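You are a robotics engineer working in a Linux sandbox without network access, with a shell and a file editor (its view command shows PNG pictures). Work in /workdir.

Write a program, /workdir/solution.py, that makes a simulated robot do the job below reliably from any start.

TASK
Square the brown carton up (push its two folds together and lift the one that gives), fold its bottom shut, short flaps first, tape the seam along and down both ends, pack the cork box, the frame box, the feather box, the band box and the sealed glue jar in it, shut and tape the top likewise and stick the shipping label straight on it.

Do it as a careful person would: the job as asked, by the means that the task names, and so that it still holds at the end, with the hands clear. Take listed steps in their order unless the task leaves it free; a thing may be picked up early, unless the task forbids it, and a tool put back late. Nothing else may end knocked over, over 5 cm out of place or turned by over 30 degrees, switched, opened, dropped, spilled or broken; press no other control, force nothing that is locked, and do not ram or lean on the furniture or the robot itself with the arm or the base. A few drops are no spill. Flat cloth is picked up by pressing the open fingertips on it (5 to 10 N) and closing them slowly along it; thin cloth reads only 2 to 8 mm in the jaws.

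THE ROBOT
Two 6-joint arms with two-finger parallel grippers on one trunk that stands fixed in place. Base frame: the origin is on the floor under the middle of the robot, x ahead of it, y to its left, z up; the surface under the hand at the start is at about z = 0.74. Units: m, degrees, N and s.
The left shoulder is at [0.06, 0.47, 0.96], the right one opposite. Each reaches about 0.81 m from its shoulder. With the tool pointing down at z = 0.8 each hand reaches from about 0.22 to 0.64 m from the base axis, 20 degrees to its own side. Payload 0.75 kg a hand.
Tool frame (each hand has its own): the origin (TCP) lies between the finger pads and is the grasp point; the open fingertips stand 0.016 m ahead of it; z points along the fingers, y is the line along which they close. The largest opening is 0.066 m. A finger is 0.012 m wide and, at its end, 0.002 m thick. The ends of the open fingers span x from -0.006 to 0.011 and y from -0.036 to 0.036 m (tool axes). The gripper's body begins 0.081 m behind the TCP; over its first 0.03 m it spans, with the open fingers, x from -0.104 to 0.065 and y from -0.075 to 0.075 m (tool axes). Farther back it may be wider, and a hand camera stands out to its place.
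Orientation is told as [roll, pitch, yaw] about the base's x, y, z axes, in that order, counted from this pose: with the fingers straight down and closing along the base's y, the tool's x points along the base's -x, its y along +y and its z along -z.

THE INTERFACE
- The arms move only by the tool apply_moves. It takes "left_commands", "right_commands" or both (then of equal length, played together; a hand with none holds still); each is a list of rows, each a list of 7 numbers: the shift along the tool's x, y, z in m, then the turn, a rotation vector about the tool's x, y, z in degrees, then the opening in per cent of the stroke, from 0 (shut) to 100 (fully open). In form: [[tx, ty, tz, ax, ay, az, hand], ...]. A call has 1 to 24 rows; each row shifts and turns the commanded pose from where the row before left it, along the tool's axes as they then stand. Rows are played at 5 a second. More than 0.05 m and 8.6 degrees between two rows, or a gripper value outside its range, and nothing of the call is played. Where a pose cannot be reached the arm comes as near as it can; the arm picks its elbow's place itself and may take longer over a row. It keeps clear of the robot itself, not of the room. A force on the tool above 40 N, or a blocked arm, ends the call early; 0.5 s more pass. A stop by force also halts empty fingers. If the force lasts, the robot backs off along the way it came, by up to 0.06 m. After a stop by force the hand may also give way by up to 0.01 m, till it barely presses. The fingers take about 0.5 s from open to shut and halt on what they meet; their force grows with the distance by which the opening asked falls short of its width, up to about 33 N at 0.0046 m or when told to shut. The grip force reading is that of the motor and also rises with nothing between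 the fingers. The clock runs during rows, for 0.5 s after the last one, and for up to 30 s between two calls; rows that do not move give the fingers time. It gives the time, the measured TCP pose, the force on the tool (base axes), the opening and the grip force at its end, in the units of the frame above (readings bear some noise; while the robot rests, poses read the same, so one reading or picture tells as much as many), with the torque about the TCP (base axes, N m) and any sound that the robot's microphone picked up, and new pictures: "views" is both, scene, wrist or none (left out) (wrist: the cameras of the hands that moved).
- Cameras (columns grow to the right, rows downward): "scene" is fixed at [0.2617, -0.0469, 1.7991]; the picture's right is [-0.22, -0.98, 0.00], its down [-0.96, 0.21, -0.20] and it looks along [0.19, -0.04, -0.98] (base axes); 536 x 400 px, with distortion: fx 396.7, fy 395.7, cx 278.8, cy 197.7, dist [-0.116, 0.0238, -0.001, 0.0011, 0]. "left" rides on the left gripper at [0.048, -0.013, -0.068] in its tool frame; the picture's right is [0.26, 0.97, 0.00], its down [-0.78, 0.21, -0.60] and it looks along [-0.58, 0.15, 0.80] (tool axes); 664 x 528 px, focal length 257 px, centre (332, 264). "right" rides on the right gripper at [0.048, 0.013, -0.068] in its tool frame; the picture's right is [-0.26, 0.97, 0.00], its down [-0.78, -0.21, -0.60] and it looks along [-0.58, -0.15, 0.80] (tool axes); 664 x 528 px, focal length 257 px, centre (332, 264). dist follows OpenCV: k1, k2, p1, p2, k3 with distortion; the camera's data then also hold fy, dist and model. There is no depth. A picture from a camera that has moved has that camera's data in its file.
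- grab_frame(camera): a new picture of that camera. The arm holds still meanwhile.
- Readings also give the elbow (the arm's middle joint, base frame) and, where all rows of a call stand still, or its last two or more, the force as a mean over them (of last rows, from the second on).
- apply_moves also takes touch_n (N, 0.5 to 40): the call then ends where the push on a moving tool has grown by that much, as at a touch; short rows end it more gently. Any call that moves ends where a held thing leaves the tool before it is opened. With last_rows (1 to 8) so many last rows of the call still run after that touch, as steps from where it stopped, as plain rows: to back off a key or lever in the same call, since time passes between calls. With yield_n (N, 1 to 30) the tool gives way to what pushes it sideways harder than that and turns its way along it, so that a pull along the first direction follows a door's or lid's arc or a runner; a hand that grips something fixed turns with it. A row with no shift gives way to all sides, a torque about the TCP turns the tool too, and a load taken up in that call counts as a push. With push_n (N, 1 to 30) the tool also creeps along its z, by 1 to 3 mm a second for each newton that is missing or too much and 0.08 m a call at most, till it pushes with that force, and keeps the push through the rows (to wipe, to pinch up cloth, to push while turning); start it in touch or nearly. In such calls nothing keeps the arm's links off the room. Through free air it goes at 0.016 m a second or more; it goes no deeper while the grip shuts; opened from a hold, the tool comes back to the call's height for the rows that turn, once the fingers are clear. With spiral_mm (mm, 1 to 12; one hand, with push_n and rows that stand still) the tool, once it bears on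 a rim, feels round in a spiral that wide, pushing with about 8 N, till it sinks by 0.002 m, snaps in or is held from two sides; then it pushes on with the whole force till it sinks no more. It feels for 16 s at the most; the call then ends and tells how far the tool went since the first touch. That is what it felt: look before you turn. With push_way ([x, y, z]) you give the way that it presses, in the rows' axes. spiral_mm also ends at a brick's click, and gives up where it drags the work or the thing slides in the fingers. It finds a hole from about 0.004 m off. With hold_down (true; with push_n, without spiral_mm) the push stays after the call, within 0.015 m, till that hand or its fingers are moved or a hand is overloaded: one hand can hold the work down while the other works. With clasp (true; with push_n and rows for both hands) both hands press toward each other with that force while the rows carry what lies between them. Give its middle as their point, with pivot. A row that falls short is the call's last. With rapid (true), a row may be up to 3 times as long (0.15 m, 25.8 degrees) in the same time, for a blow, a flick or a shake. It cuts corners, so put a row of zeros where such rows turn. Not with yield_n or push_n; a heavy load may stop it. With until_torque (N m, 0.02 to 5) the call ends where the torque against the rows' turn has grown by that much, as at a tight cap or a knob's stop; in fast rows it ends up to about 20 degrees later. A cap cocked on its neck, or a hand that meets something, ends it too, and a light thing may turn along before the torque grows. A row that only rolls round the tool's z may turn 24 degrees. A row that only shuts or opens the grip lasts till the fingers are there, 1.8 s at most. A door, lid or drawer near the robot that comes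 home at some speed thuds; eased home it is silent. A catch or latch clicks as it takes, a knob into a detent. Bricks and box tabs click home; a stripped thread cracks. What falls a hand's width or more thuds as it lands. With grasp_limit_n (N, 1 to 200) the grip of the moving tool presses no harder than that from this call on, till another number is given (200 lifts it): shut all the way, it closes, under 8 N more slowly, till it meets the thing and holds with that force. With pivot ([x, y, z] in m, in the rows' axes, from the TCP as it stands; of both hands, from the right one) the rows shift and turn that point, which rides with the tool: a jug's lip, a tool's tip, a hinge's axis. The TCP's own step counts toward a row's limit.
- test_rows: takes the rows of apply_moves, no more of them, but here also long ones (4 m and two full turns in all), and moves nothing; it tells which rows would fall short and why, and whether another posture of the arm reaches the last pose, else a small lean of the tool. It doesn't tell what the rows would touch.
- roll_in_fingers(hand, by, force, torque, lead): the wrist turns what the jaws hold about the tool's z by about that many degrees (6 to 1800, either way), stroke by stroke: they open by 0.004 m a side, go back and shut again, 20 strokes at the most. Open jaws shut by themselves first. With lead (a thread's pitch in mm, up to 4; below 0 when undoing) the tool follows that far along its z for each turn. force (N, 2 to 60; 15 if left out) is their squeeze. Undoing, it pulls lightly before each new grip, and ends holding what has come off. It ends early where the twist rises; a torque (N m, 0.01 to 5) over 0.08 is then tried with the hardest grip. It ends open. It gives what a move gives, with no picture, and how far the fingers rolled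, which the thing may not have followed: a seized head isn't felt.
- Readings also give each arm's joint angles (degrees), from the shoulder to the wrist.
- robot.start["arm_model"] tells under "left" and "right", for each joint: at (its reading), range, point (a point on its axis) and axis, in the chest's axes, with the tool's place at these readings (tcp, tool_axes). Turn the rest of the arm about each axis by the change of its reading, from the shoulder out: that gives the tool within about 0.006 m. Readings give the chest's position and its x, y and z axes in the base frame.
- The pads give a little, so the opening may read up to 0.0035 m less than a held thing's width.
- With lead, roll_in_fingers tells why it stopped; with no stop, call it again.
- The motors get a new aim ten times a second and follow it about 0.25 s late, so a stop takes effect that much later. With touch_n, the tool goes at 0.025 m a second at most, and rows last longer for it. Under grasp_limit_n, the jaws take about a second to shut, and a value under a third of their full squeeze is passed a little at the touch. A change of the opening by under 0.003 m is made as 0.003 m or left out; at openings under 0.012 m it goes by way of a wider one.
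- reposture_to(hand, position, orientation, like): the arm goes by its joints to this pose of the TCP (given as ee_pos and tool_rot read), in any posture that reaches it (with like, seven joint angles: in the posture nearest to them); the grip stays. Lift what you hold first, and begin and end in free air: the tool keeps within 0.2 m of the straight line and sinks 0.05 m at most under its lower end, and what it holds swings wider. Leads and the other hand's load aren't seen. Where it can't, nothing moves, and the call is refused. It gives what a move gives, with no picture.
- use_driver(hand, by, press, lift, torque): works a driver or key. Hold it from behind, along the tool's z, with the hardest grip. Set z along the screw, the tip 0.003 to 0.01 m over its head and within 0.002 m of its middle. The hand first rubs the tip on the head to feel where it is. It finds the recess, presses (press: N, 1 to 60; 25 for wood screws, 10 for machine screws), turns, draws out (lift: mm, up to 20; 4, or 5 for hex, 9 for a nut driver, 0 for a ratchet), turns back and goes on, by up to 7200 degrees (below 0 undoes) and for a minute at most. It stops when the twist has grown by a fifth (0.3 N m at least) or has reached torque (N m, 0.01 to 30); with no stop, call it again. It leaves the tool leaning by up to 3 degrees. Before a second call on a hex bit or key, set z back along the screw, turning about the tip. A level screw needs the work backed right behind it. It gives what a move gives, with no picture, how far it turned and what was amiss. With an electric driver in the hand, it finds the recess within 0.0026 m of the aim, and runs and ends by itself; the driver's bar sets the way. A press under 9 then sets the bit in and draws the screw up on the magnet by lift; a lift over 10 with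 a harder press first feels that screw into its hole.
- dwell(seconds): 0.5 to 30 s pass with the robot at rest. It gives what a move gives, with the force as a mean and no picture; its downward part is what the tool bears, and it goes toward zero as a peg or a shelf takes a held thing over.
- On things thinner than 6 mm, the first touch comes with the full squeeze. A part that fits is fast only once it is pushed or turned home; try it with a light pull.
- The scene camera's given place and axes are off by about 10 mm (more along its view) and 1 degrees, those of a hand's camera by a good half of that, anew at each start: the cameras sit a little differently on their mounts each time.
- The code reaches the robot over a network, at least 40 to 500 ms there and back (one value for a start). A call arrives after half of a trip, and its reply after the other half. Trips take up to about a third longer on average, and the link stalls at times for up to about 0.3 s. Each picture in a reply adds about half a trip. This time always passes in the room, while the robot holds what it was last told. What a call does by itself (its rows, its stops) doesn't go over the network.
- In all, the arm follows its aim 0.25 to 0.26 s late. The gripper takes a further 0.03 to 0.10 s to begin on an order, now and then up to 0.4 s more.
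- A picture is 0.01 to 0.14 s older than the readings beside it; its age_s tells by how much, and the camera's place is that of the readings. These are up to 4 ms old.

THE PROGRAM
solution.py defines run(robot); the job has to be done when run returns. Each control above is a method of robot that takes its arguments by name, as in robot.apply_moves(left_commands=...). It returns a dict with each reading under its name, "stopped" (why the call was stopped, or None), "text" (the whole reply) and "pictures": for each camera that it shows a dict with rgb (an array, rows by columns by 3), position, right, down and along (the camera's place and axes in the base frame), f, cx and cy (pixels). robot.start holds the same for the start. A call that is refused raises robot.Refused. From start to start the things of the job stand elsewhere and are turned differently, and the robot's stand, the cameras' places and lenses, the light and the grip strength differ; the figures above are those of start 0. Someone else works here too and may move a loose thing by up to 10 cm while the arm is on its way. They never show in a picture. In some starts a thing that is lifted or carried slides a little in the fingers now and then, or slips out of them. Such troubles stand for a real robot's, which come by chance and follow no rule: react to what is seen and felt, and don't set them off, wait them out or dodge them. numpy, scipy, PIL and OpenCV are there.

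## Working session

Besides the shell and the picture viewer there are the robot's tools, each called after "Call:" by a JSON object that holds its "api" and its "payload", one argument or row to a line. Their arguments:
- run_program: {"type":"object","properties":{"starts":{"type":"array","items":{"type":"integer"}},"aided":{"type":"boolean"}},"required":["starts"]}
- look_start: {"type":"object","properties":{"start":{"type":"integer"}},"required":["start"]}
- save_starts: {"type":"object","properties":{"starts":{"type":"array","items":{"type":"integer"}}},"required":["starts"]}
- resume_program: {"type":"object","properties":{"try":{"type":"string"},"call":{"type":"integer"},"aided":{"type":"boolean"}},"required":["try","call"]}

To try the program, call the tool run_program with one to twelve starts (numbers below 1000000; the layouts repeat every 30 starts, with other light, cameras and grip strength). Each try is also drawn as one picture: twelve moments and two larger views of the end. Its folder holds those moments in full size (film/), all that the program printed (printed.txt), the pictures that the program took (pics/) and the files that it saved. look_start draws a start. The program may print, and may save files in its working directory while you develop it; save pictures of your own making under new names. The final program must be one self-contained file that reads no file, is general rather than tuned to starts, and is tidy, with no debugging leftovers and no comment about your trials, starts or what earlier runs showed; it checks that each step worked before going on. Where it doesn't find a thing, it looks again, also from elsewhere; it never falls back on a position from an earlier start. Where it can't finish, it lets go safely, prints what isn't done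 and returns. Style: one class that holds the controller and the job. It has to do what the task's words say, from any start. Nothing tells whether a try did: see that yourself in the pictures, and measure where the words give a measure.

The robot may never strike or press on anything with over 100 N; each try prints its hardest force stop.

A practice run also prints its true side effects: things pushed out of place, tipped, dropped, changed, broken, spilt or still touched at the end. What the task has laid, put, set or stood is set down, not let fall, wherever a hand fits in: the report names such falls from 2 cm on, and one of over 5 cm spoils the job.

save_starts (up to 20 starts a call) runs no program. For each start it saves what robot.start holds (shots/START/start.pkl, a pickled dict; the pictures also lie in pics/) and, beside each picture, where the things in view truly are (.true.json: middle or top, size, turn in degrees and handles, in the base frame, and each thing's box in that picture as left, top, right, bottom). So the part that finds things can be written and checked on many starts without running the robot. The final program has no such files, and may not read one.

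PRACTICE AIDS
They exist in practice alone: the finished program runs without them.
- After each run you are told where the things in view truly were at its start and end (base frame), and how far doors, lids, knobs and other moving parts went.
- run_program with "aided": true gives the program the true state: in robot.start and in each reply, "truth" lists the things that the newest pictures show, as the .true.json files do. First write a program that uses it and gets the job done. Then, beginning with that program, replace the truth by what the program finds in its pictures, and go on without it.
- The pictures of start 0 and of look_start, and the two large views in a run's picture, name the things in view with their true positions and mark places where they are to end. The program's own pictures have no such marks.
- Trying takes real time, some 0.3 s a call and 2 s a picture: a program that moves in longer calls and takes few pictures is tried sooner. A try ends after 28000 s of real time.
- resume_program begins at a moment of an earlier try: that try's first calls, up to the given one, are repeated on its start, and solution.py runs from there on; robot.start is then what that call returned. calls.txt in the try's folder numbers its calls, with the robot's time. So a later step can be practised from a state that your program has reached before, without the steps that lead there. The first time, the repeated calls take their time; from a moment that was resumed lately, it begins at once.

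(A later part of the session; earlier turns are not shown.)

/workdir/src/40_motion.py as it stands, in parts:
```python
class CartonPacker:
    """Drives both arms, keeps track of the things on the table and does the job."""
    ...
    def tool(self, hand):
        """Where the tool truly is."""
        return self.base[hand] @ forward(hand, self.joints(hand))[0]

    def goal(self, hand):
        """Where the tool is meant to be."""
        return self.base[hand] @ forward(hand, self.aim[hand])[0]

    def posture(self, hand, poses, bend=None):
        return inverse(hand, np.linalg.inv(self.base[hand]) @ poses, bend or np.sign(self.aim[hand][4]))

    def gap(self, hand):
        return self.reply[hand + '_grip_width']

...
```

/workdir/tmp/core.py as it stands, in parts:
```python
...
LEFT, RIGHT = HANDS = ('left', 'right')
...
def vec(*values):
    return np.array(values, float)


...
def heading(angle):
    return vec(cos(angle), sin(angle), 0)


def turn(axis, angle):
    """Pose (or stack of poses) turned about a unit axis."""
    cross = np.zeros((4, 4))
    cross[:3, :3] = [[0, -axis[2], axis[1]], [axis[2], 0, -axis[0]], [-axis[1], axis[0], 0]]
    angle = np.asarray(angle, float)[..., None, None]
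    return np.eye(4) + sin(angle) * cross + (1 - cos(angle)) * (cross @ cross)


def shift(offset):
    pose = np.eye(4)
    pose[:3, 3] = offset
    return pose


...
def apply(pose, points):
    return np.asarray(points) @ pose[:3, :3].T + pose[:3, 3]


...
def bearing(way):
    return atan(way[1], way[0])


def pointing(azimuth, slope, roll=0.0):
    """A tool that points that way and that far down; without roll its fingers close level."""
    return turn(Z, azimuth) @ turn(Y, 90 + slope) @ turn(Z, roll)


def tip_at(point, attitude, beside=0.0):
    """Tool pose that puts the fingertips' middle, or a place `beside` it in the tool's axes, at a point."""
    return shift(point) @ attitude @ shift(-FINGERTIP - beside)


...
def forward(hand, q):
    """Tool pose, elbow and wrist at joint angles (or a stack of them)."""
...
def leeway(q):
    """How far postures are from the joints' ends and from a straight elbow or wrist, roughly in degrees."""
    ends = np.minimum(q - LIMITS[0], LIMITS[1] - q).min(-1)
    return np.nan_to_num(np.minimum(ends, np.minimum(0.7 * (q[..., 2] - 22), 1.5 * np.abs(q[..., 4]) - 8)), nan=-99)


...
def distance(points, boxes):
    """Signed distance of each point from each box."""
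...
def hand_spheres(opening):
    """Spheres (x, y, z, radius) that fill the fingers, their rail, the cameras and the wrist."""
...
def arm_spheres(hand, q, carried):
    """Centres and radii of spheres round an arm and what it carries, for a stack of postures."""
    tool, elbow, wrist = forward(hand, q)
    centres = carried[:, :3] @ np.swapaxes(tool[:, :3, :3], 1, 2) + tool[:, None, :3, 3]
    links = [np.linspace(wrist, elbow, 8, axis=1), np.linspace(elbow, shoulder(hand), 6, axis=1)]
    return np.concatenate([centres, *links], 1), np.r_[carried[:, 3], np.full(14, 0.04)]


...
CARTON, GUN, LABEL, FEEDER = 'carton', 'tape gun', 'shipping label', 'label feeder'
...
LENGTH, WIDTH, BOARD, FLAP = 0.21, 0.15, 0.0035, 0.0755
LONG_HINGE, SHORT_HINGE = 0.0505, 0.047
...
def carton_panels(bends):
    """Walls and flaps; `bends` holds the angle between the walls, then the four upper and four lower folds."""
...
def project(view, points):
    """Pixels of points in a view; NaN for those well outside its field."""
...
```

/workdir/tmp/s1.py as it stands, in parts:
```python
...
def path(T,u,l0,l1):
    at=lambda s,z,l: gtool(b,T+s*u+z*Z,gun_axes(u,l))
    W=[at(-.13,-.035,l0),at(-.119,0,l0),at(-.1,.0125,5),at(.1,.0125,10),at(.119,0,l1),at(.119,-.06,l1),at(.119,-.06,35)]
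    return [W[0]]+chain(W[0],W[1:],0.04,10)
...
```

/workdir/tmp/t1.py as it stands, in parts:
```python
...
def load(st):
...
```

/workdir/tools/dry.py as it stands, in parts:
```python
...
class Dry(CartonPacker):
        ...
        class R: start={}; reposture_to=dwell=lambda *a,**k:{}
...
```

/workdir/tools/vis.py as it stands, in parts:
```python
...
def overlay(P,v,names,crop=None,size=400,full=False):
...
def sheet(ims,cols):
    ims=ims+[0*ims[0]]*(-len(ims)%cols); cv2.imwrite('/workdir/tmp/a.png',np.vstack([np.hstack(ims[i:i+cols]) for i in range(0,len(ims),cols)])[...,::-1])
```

View /workdir/runs/074_start0/film.png

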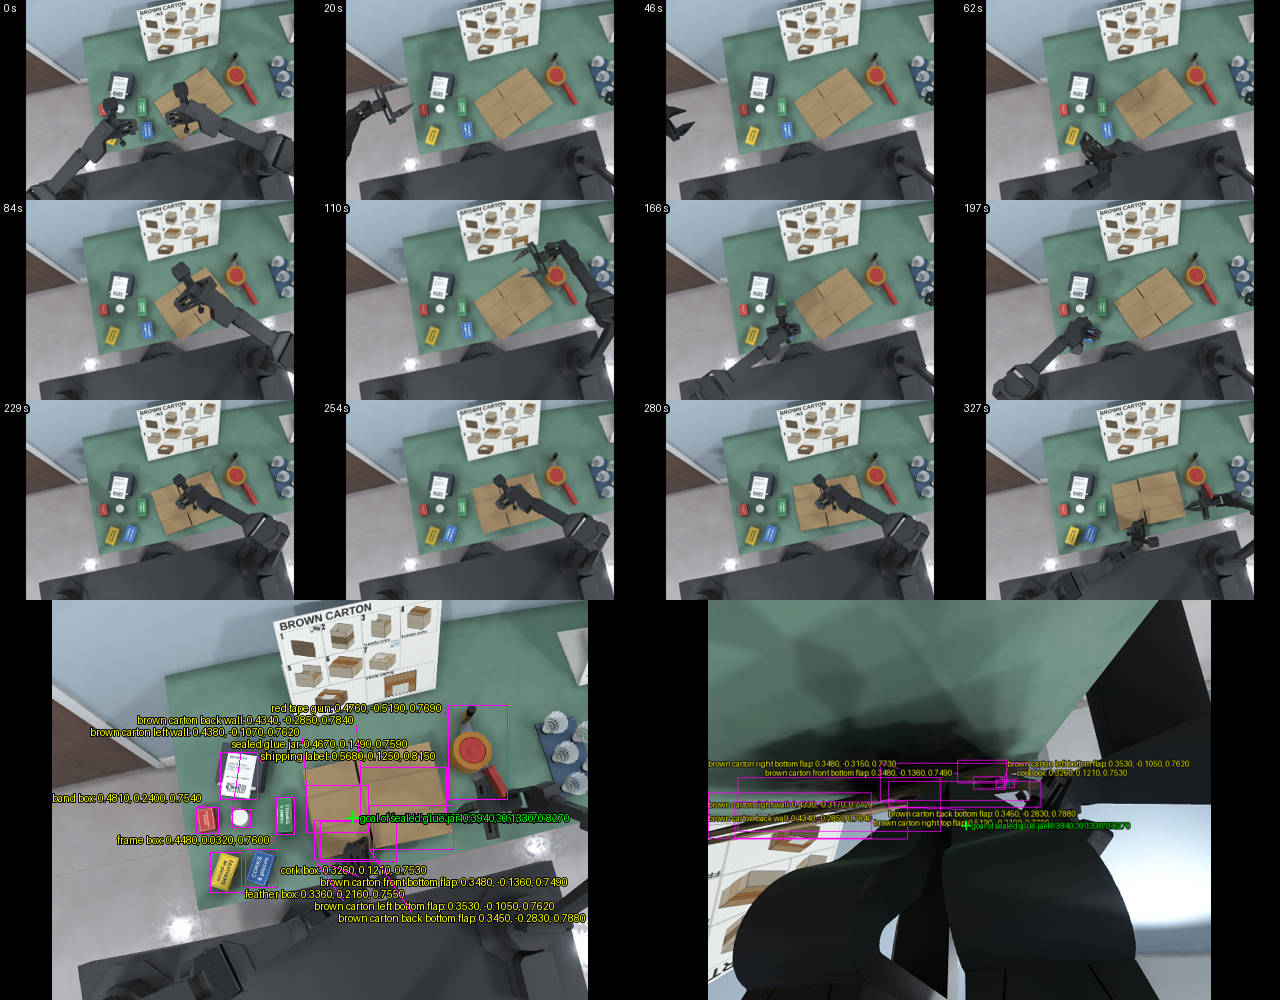

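```bash
cd /workdir; cat exp/e16.py; python3 - <<'EOF'
import pickle,numpy as np
V,F,H=pickle.load(open('runs/074_start0/log.pkl','rb'))
T=[v for v in V if v['n']==125][0]['truth']
for k in ('brown carton left bottom flap','brown carton front bottom flap','brown carton left wall','brown carton'):
    print({a:b for a,b in T.get(k,{}).items() if a not in('box','name','boxes')})
print(H[-1][1]['text'][:700])
EOF
```

```text
def main(b):
    b.verbose=False
    c,u,n=flat(b)
    Rr=frame(down(-u,80),-n); m=c+0.075*u
    b.jgo(R_,*tip(m+0.05*Z,Rr),g=100); b.go(R_,*tip(m+0.004*Z,Rr),v=0.01); print(b.F(R_)); p0=tippos(b,R_)
    b.by(R_,V(0.04,-0.05,0),v=0.008); print(b.F(R_),tippos(b,R_)-p0,flat(b)[0]-c); b.by(R_,V(-0.03,-0.1,0.12)); b.joints()
    c,u,n=flat(b)
    P=c+0.01*u-0.1225*n
    Rl=rot(n,-20)@frame(down(n,50),Z)
    print(chk(b,L,*tip(P+0.004*Z,Rl),0)[0])
    b.by(L,0.08*Z)
    b.jgo(L,*tip(P-0.015*n+0.1*Z,Rl),g=0,flip=None); b.go(L,*tip(P-0.012*n+0.008*Z,Rl),v=0.01)
    b.by(L,0.017*n,v=0.004); print(tippos(b,L)-P)
    b.by(L,-0.02*Z,v=0.004); look(b); print(tippos(b,L)-P,b.F(L))
    c,u,n=flat(b); H=c+0.105*u+0.0035*Z-0.01*n
    def at(a,r=0.15,back=0):
        d=u*np.cos(np.radians(a))+Z*np.sin(np.radians(a)); o=np.cross(n,d)
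        return tip(H+r*d+(0.005+back)*o,frame(down(-u,max(35,85-a*0.8)),-n),x=0)
    p,R=at(2,0.162); b.jgo(R_,p+0.05*Z,R,g=100); b.go(R_,p,v=0.01)
    for a in (2,4,8,15,25,40,50,60,70,80,90,100,110,120):
        b.go(R_,*at(a,0.143),v=0.008)
        print(b.n,a,'FL',b.F(L).round(),'FR %.0f %.0f'%(b.F(R_)@u,b.F(R_)[2]),'ang',ang(b),b.T['inside']['top'],b.T['inside']['yaw'])
        if a==15 and ang(b)<5 and b.last['truth']: look(b); return
        if a in(60,90,110,120):
            b.go(R_,*at(a-20,0.143,0.03),v=0.01); look(b)
{'centre': [0.343, -0.111, 0.748], 'handles': [[0.313, -0.134, 0.749]], 'moves': 'turns', 'axis': [-0.03, -1.0, 0.03], 'pivot': [0.381, -0.112, 0.748], 'now': 0.0, 'shut_open': [90.0, 0.0]}
{'centre': [0.338, -0.141, 0.742], 'handles': [[0.31, -0.106, 0.742]], 'moves': 'turns', 'axis': [0.03, 1.0, 0.0], 'pivot': [0.377, -0.142, 0.742], 'now': 0.0, 'shut_open': [90.0, 0.0]}
{'centre': [0.428, -0.114, 0.748], 'moves': 'turns', 'axis': [-1.0, 0.03, 0.0], 'pivot': [0.426, -0.189, 0.749], 'now': 2.0, 'shut_open': [90.0, 0.0]}
{'centre': [0.427, -0.144, 0.742], 'size': [0.21, 0.101, 0.004], 'yaw': -92.0, 'tilt': 0, 'foot_top_z': [0.74, 0.743]}
time_s: 327.1
left_ee_pos: [0.3312, -0.1564, 0.7784]
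left_tool_rot: [51.2, -19.6, -112.6]
left_ft_force: [0.3, -1.6, 2.3]
left_moment: [0.0, 0.02, 0.0]
left_grip_width: 0.0293
left_gripper_force: 0.1
left_joint angles: [74.8, 61.0, 0.0, 60.5, -71.2, 31.0, 26.8]
left_elbow: [0.1361, 0.1892, 1.0529]
right_ee_pos: [0.3364, -0.3963, 0.7988]
right_tool_rot: [3.4, -50.3, 83.8]
right_ft_force: [0.3, -2.3, -1.0]
right_moment: [0.18, 0.06, 0.0]
right_grip_width: 0.0
right_gripper_force: 25.7
right_joint angles: [-16.5, 24.7, 0.0, 135.1, 61.6, 57.9, -154.0]
right_elbow: [0.232, -0.5211, 1.208]
right joints allow a turn about the tool's z of: [330.0, -20.0]
chest position: [-0.0001, 0.0, 0.9601]
chest 
```

```bash
cd /workdir; python3 - <<'EOF'
import sys; sys.path.insert(0,'tools')
from dry import *
P=Dry(0); P.place={CARTON:P.place[CARTON]}; P.fixtures=P.fixtures[:1]
def pin(flat,az,sl,sw,inward=0.003):
    spot = apply(flat, (-0.055, 0, SHORT_HINGE + FLAP - inward)); spot[2]=.7435
    return tip_at(spot,pointing(bearing(-flat[:3, 2])-az, sl, 90) @ turn(Y, -sw),vec(.005,-.002,0))
for x,y,yaw in [(.41,-.15,-90),(.41,-.2,-70),(.43,-.15,-75),(.45,-.22,-75),(.5,-.2,-75),(.5,-.22,-95)]:
    flat = shift((x, y, .746)) @ turn(Z, yaw) @ shift(WIDTH / 2 * X) @ turn(X, 90); R=[]
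    B=np.concatenate([flat@shift(WIDTH/2*(heading(a)-heading(2)))@carton_panels(np.r_[a,np.zeros(8)]) for a in range(10,111,10)])
    for o in itertools.product((0,15,30,45),(48,56,64),(10,20,30)):
        p=pin(flat,*o); q=P.posture(LEFT,p,1)
        if leeway(q)<0: continue
        (c,),r=arm_spheres(LEFT,q[None],hand_spheres(0))
        m=[leeway(q),1e3*(distance(c,np.array(P.fixtures)).min(1)-r).min()-10,1e3*(distance(c,B).min(1)-r)[20:].min(),1e3*(c[20:,2]-r[20:]-.74).min()]
        R.append((-int(min(m)),o,[int(v) for v in m]))
    print(x,y,yaw,[r[1:] for r in sorted(R)[:4]])
EOF
```

```text
0.41 -0.15 -90 [((15, 56, 30), [11, -14, -11, 32]), ((30, 48, 20), [11, -12, -14, 23]), ((30, 64, 10), [0, -9, -15, 57]), ((45, 56, 10), [8, -2, -15, 43])]
0.41 -0.2 -70 []
0.43 -0.15 -75 [((45, 48, 20), [2, -5, -16, 23]), ((30, 48, 30), [3, 1, -17, 17]), ((30, 56, 30), [2, 14, -17, 32]), ((45, 48, 30), [5, 3, -27, 17])]
0.45 -0.22 -75 []
0.5 -0.2 -75 []
0.5 -0.22 -95 []
```

```bash
cd /workdir; cat > tmp/pin.py <<'EOF'
import sys; sys.path.insert(0,'tools')
from dry import *
P=Dry(0); P.place={CARTON:P.place[CARTON]}; P.fixtures=P.fixtures[:1]
def pin(flat,az,sl,sw,ro,inward=0.003):
    spot = apply(flat, (-0.06, 0, SHORT_HINGE + FLAP - inward)); spot[2]=.7435
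    return tip_at(spot,pointing(bearing(-flat[:3, 2])-az, sl, ro) @ turn(Y, -sw),vec(.005,-.002,0))
for x,y,yaw in itertools.product((.42,.44,.47),(-.1,-.17),(-80,-95,-110)):
    flat = shift((x, y, .746)) @ turn(Z, yaw) @ shift(WIDTH / 2 * X) @ turn(X, 90); R=[]
    B=np.concatenate([flat@shift(WIDTH/2*(heading(a)-heading(2)))@carton_panels(np.r_[a,np.zeros(8)]) for a in range(10,111,10)])
    for o in itertools.product((-15,0,15,30,45),(36,42,48,56),(10,20,30,40),(90,)):
        p=pin(flat,*o); q=P.posture(LEFT,p,1)
        if leeway(q)<0: continue
        (c,),r=arm_spheres(LEFT,q[None],hand_spheres(0))
        m=[leeway(q),1e3*(distance(c,np.array(P.fixtures)).min(1)-r).min(),1e3*(distance(c,B).min(1)-r)[20:].min(),1e3*(c[20:,2]-r[20:]-.74).min()]
        R.append((-int(min(m)),o[:3],[int(v) for v in m]))
    print(x,y,yaw,*[r[1:] for r in sorted(R)[:2]])
EOF
python3 tmp/pin.py
```

```text
0.42 -0.1 -80 ((30, 48, 10), [10, -7, -6, 27]) ((0, 56, 20), [4, -8, -9, 38])
0.42 -0.1 -95 ((15, 48, 20), [19, -5, -3, 23]) ((15, 42, 30), [20, -4, -6, 6])
0.42 -0.1 -110 ((-15, 48, 40), [23, -2, 7, 9]) ((0, 48, 20), [17, -2, 3, 23])
0.42 -0.17 -80 ((15, 42, 40), [3, -15, -13, 0]) ((0, 56, 40), [0, -7, -16, 23])
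0.42 -0.17 -95 ((15, 48, 20), [7, -5, -3, 23]) ((15, 42, 30), [10, -4, -6, 6])
0.42 -0.17 -110 ((-15, 48, 40), [14, -2, 7, 9]) ((0, 48, 20), [13, -2, 3, 23])
0.44 -0.1 -80 ((0, 48, 20), [1, 5, 3, 23]) ((0, 48, 30), [8, 0, -2, 17])
0.44 -0.1 -95 ((0, 48, 20), [15, 3, 3, 23]) ((-15, 48, 10), [0, 0, 4, 27])
0.44 -0.1 -110 ((-15, 48, 30), [21, 10, 10, 17]) ((-15, 48, 40), [21, 10, 7, 9])
0.44 -0.17 -80 ((15, 42, 40), [2, -5, -13, 0]) ((15, 48, 40), [2, 12, -17, 9])
0.44 -0.17 -95 ((0, 48, 30), [6, 8, -2, 17]) ((15, 48, 20), [6, 4, -3, 23])
0.44 -0.17 -110 ((-15, 48, 30), [12, 10, 10, 17]) ((-15, 48, 40), [13, 10, 7, 9])
0.47 -0.1 -80 ((15, 42, 20), [6, 12, 5, 12]) ((30, 42, 10), [7, 3, 4, 15])
0.47 -0.1 -95 ((-15, 48, 30), [12, 15, 10, 17]) ((0, 42, 20), [12, 10, 15, 12])
0.47 -0.1 -110 ((-15, 42, 20), [17, 11, 19, 12]) ((-15, 42, 10), [13, 10, 16, 15])
0.47 -0.17 -80 ((15, 42, 40), [0, 19, -13, 0]) ((15, 48, 40), [0, 36, -17, 9])
0.47 -0.17 -95 ((15, 42, 20), [4, 8, 5, 12]) ((-15, 48, 40), [3, 6, 7, 9])
0.47 -0.17 -110 ((-15, 48, 30), [10, 30, 10, 17]) ((0, 42, 20), [10, 10, 15, 12])
```

```bash
cd /workdir; cat >> tools/vis.py <<'EOF'
class Log:
    """a run's log: views (decoded, situated), fits, history"""
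    def __init__(s,run):
        s.d=glob.glob(f'/workdir/runs/{run}')[0]; s.V,s.F,s.H=pickle.load(open(s.d+'/log.pkl','rb'))
    def view(s,i): v=dict(s.V[i]); v['rgb']=cv2.imdecode(v['rgb'],1); return v
    def packer(s,n,k=-1):
        f=[f for f in s.F if f[0]<=n][k]; P=CartonPacker.__new__(CartonPacker); P.__dict__.update(pickle.loads(f[6])); P.reply=[h for h in s.H if h[0]<=n][-1][1]; return P,f
    def show(s,n,crop=True,size=400,full=False,k=-1):
        P,f=s.packer(n,k); P.place[f[1]]=f[5][1]; P.bends=f[5][2]; P.held={h:x for h,x in P.held.items() if x[0]!=f[1]}
        return [overlay(P,s.view(i),[f[1]],crop,size,full) for i in f[2]]
if __name__=='__main__':
    L=Log(sys.argv[1]); S=int(os.environ.get('S',360)); ims=[i for n in sys.argv[2:] for i in L.show(int(n),not os.environ.get('WIDE'),S,bool(os.environ.get('FULL')),int(os.environ.get('K',-1)))]; sheet(ims,min(len(ims),1500//S))
EOF
python3 - <<'EOF'
import sys; sys.path.insert(0,'tools')
from vis import *
ims=[]
for run,n,h in (('074_start0',125,RIGHT),('074_start0',125,LEFT),('074_start0',119,RIGHT),('074_start7',94,RIGHT)):
    L=Log(run); P,f=L.packer(n)
    for v in [L.view(i) for i in f[2]]:
        if v['camera']!='scene': continue
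        T=P.base[h]@forward(h,v['read'][h]+P.offset[h])[0]; S=8
        im=cv2.resize(v['rgb'],None,fx=S,fy=S,interpolation=cv2.INTER_CUBIC); im=np.uint8(255*(im/255)**.6)
        for y in (-.075,-.05,0,.05,.075):
            cv2.circle(im,tuple(np.int32((project(v,apply(T,(0,y,-.092)))+.5)*S)),3,(255,0,0),-1)
        c=np.int32(project(v,apply(T,(0,0,-.07)))*S); ims.append(cv2.resize(cv2.getRectSubPix(im,(800,800),(float(c[0]),float(c[1]))),(350,350)))
sheet(ims,4)
EOF
```

```text
(no output)
```

View /workdir/tmp/a.png

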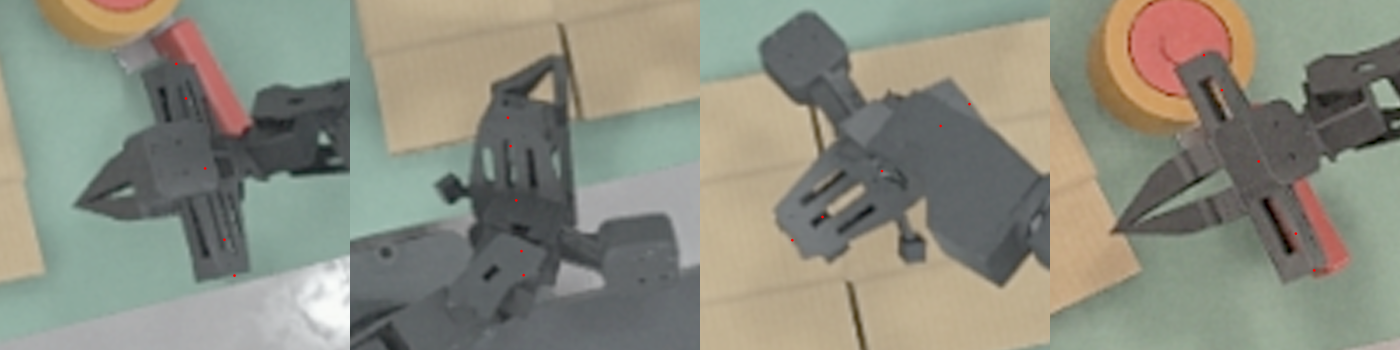

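```bash
cd /workdir; cat exp/e19.py exp/e20.py; for d in runs/02[6-9]* runs/03[0-3]*; do echo $d; sed 's/ *$//' $d/printed.txt | grep -v '^#' | tail -7 | cut -c1-130; done 2>/dev/null | head -75
```

```text
def main(b):
    b.verbose=False
    c,u,n=flat(b); H=c+0.105*u+0.0035*Z-0.085*n
    def at(a,r=0.15,back=0):
        d=u*np.cos(np.radians(a))+Z*np.sin(np.radians(a)); o=np.cross(n,d)
        return tip(H+r*d+(0.005+back)*o,frame(down(-u,max(35,72-a*0.8,a-95)),-n),x=0)
    for a in (85,70,55,40,55,70,90,110,125,140,120,100,85,70,55,70,90,110,125,140,155,140,120,100,85,70):
        b.go(R_,*at(a,0.13),v=0.012)
        print(b.n,a,ang(b),b.T['right bottom flap']['now'],b.T['inside']['yaw'],end=' | ')
    for i in range(3):
        b.hold(R_,n=24); print(ang(b))
    look(b)
def main(b):
    b.verbose=False
    c,u,n=flat(b); H=c+0.105*u+0.0035*Z
    def at(a,r=0.15,back=0,k=None):
        d=u*np.cos(np.radians(a))+Z*np.sin(np.radians(a)); o=np.cross(n,d); k=np.clip((a-30)/60,0,1) if k is None else k
        return tip(H+r*d+(0.005+back)*o+n*(-0.09+0.07*k),rot(Z,15*k)@frame(down(-u,max(35,72-a*0.8,a-80)),-n),x=0)
    p,R=at(4,0.168); b.jgo(R_,p+0.05*Z,R,g=0); b.go(R_,p,v=0.01)
    b.go(R_,*at(4.5,0.14),v=0.008)
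    for A in ((6,9,12,16),(22,30,40,50,60,70,80,90),(100,110,120),(130,140),(147,)):
        b.play({R_:chain(b.cmd[R_],[at(a,0.137) for a in A])})
        print(b.n,A[-1],'FL',b.F(L).round(),'FR %.0f %.0f'%(b.F(R_)@u,b.F(R_)[2]),end=''); look(b)
    b.play({R_:chain(b.cmd[R_],[at(a,0.137,k=1) for a in (135,120,105,90,75)])}); look(b)
    b.by(L,0.02*Z-0.015*n); b.by(L,0.05*Z-0.02*n-0.03*u); b.by(L,0.12*Z); b.jgo(L,V(0.3,0.25,1.0),rpy(0,0,-60)); b.by(R_,0.08*Z); look(b)
    c,u,n=flat(b); G=c+0.107*u+0.078*Z-0.112*n; R=frame(down(n,45),-u)
    b.jgo(R_,G-0.04*n+0.12*Z,R,g=50); b.go(R_,G-0.04*R[:,2]); b.go(R_,G,v=0.01); b.hold(R_,0,2); look(b)
    R1=rot(u,-90)@R; G1=G.copy(); G1[2]=0.742+0.165
    b.go(R_,G+0.04*Z,v=0.01); b.joints(); b.go(R_,G1+0.05*Z+0.05*n,R1,v=0.01,w=5); look(b)
    print({k:t.get('centre') for k,t in b.T.items() if 'wall' in k or k=='brown carton'})
runs/026_start0
[0.33 0.2  0.8 ] -> [0.19 0.2  0.8 ] short by 0.004
[0.33 0.2  0.74] -> [0.23 0.2  0.74] short by 0.011
[0.36 0.   0.74] -> [0.21 0.   0.74] short by 0.004
[0.36 0.   0.7 ] -> [0.28 0.   0.7 ] short by 0.01
[0.36 0.15 0.66] -> [0.28 0.15 0.66] short by 0.01
[0.36 0.15 0.62] -> [0.2  0.15 0.62] short by 0.006

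runs/027_start0
41 2 FL [-5. 11. 14.] FR 16 6 ang 2.0 [0.4327, -0.1407, 0.821] -113.0
42 4 FL [-7. 11. 14.] FR 4 -4 ang 2.2 [0.4307, -0.1377, 0.823] -113.0
43 8 FL [-5. 12. 14.] FR 5 -5 ang 2.1 [0.4267, -0.1357, 0.828] -113.0
44 15 FL [-4. 12. 12.] FR 4 -5 ang 2.1 [0.4177, -0.1307, 0.837] -112.0
look 45
   J bw=178 lw=2 rw=2 insid 418,-131,837 y-112 t

runs/028_start0
57 110 FL [-0.  7. 14.] FR 6 2   J bbf=-1 bw=76 lw=104 rbf=4 rw=104 insid 442,-135,820 y-111 t
look 59
   J bbf=-1 bw=107 lw=73 rbf=3 rw=73 insid 442,-135,821 y-111 t
60 120 FL [-2.  7. 13.] FR 6 2   J bbf=-1 bw=66 lw=114 rbf=3 rw=114 insid 442,-135,820 y-111 t
look 62
   J bbf=-1 bw=97 lw=83 rbf=3 rw=83 insid 442,-135,820 y-111 t

runs/029_start0
63 85 84.3 2.9 -111.0 | 64 70 70.9 2.1 -111.0 | 65 55 55.6 1.5 -111.0 | 66 40 52.6 1.4 -111.0 | 67 55 56.5 1.4 -111.0 | 68 70 70.5
89.5
89.5
look 92
   J bbf=-1 bw=90 rbf=2 rw=90

runs/030_start0
look 59
   J bbf=-1 bw=156 lw=24 insid 463,-42,820 y-99 t
look 65
   J bbf=-1 bw=160 lw=20 rbf=1 rw=20 insid 463,-42,820 y-99 t
   J bbf=-1 bw=160 lw=20 rbf=1 rw=20 insid 463,-42,820 y-99 t
ERR RuntimeError('unreachable  right row 17 [ 0.4281 -0.1445  0.9548] [ 31.1804  60.9886  19.9044  34.524  129.0684  55.1389]') [1

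runs/031_start0
99 look  C 528,-83,819 yaw -130 nz 0 sq 80 rb=2 FL -0,0,-4 FR -5,-4,-4
104 look  C 527,-83,821 yaw -130 nz -0 sq 80 rb=2 FL -0,0,-5 FR -4,-7,3
106 look  C 452,-148,830 yaw -130 nz -1 sq 77 rb=2 FL 0,0,-5 FR 2,6,-6
109 look  C 430,-130,916 yaw -179 nz -86 sq 71 bb=-3 rb=1 FL -1,0,-6 FR -1,2,-4
111 look  C 432,-127,869 yaw -179 nz -89 sq 71 rb=1 FL 0,-0,-5 FR -1,1,7
114 look  C 432,-127,868 yaw -179 nz -90 sq 71 rb=1 FL -0,-1,-4 FR -0,-0,-4

runs/032_start0
ERR RuntimeError('no ik left [ 0.3748 -0.0549  1.04  ] []') [164, 308, 146, 139]

runs/033_start0
130 look  C 394,-100,870 yaw -90 nz -89 sq 116 lb=-10 rb=-4 FL 9,-9,4 FR 5,6,-1
   J bbf=-2 bw=89 fbf=-1 lbf=-4 lw=91 rbf=-2 rw=91 insid 395,-98,914 y-90 t
132 look  C 391,-95,868 yaw -87 nz -90 sq 88 lb=-1 bb=-1 rb=-2 FL 3,-3,1 FR -1,1,-0
134 look  C 391,-95,868 yaw -87 nz -90 sq 88 lb=-1 bb=-1 rb=-2 FL -3,2,-4 FR 2,-0,-5
   J bbf=-1 bw=92 fbf=-1 lbf=-1 lw=88 rbf=-2 rw=88 insid 391,-93,913 y-87 t
   J bbf=-1 bw=92 fbf=-1 lbf=-1 lw=88 rbf=-2 rw=88 insid 391,-93,913 y-87 t
```

```bash
cd /workdir; cat > tools/h.py <<'EOF'
"""h.py run first last [hands]: readings"""
import sys; sys.path.insert(0,'/workdir/tools')
from vis import *
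L=Log(sys.argv[1]); P,_=L.packer(10**6); F=lambda v,k=1:','.join('%.0f'%(x*k) for x in v)
for n,r,aim,st in L.H:
    if int(sys.argv[2])<=n<=int(sys.argv[3]) and 'left_ee_pos' in r:
        P.reply=r; P.aim=aim
        print(n,'t%.0f'%r['time_s'],'/'.join([s for s in st if s not in('call','send','play','<listcomp>')][-2:]),*[f"| {h[0]} {F(P.goal(h)[:3,3],1e3)} e {F(P.tool(h)[:3,3]-P.goal(h)[:3,3],1e3)} F {F(r[h+'_ft_force'])} g{P.gap(h)*1e3:.1f}" for h in HANDS if h[0] in (sys.argv[4] if len(sys.argv)>4 else 'lr')])
EOF
python3 tools/h.py 074_start7 66 71 r; python3 tools/h.py 074_start0 89 93 r;  sed 's/ *$//' runs/028_start0/printed.txt | grep FL | cut -c1-90 | head -20; head -3 runs/027_start0/printed.txt | cut -c1-200
```

```text
66 t163 touch/trim | r 505,-132,788 e -1,-0,-3 F 10,7,-2 g65.9
67 t165 touch/go | r 505,-132,772 e -2,-1,0 F -4,-3,12 g65.9
68 t167 slide_flat/press | r 505,-132,772 e -1,-1,0 F 4,3,18 g65.9
69 t169 open_carton/slide_flat | r 448,-122,772 e 5,-6,-0 F 10,4,6 g65.6
70 t171 slide_flat/press | r 448,-122,772 e 2,-0,2 F 0,0,-4 g65.9
71 t172 go_by/go | r 448,-122,832 e 0,-2,-2 F -0,0,-6 g65.9
89 t216 touch/go | r 420,-234,769 e -1,-1,2 F -2,-2,8 g65.9
90 t217 slide_flat/press | r 420,-234,769 e -1,-1,1 F 0,1,15 g65.9
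91 t223 open_carton/slide_flat | r 432,-204,769 e -15,-7,2 F 8,6,6 g65.9
92 t225 open_carton/slide_flat | r 432,-204,769 e 0,-8,1 F -6,-10,19 g65.1
93 t227 slide_flat/press | r 432,-204,769 e 1,-1,3 F 2,-0,-3 g65.9
41 3 FL [-2.  9. 12.] FR 24 21   J bw=177 lw=3 insid 436,-141,821 y-113 t
42 5 FL [-3. 13. 15.] FR 7 -4   J bw=175 lw=5 insid 437,-141,821 y-113 t
43 8 FL [-3. 10. 13.] FR 6 -5   J bw=172 lw=8 insid 438,-140,821 y-113 t
44 15 FL [-1. 10. 11.] FR 6 -4   J bw=165 fbf=1 lw=15 insid 437,-139,821 y-113 t
45 25 FL [-1.  9. 12.] FR 6 -3   J bbf=-1 bw=156 fbf=1 lw=24 insid 437,-138,821 y-113 t
46 40 FL [-2.  8. 13.] FR -0 -1   J bbf=-1 bw=142 fbf=1 lw=38 insid 437,-138,822 y-113 t
47 50 FL [-0.  7. 12.] FR 3 -6   J bbf=-1 bw=133 fbf=-1 lw=47 insid 440,-139,821 y-113 t
48 60 FL [-1.  6. 10.] FR 2 -7   J bbf=-1 bw=124 fbf=-1 lw=56 insid 440,-139,821 y-113 t
51 70 FL [-2.  7. 12.] FR 3 -6   J bbf=-1 bw=114 lw=66 rbf=4 rw=66 insid 440,-139,821 y-11
52 80 FL [-1.  6. 11.] FR 6 1   J bbf=-1 bw=105 lw=75 rbf=4 rw=75 insid 440,-139,821 y-113
53 90 FL [-1.  6. 11.] FR 5 2   J bbf=-1 bw=95 lw=85 rbf=4 rw=85 insid 440,-139,821 y-113 
56 100 FL [-1.  8. 13.] FR 7 2   J bbf=-1 bw=86 lw=94 rbf=4 rw=94 insid 442,-135,821 y-111
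57 110 FL [-0.  7. 14.] FR 6 2   J bbf=-1 bw=76 lw=104 rbf=4 rw=104 insid 442,-135,820 y-1
60 120 FL [-2.  7. 13.] FR 6 2   J bbf=-1 bw=66 lw=114 rbf=3 rw=114 insid 442,-135,820 y-1
[-0.7 -2.9 20.4]
[-8.8  1.3 14.5] [ 0.0392 -0.04    0.0012] [ 0.039 -0.038  0.   ]
   J bw=178 lw=2 insid 417,-138,820 y-111 t
```

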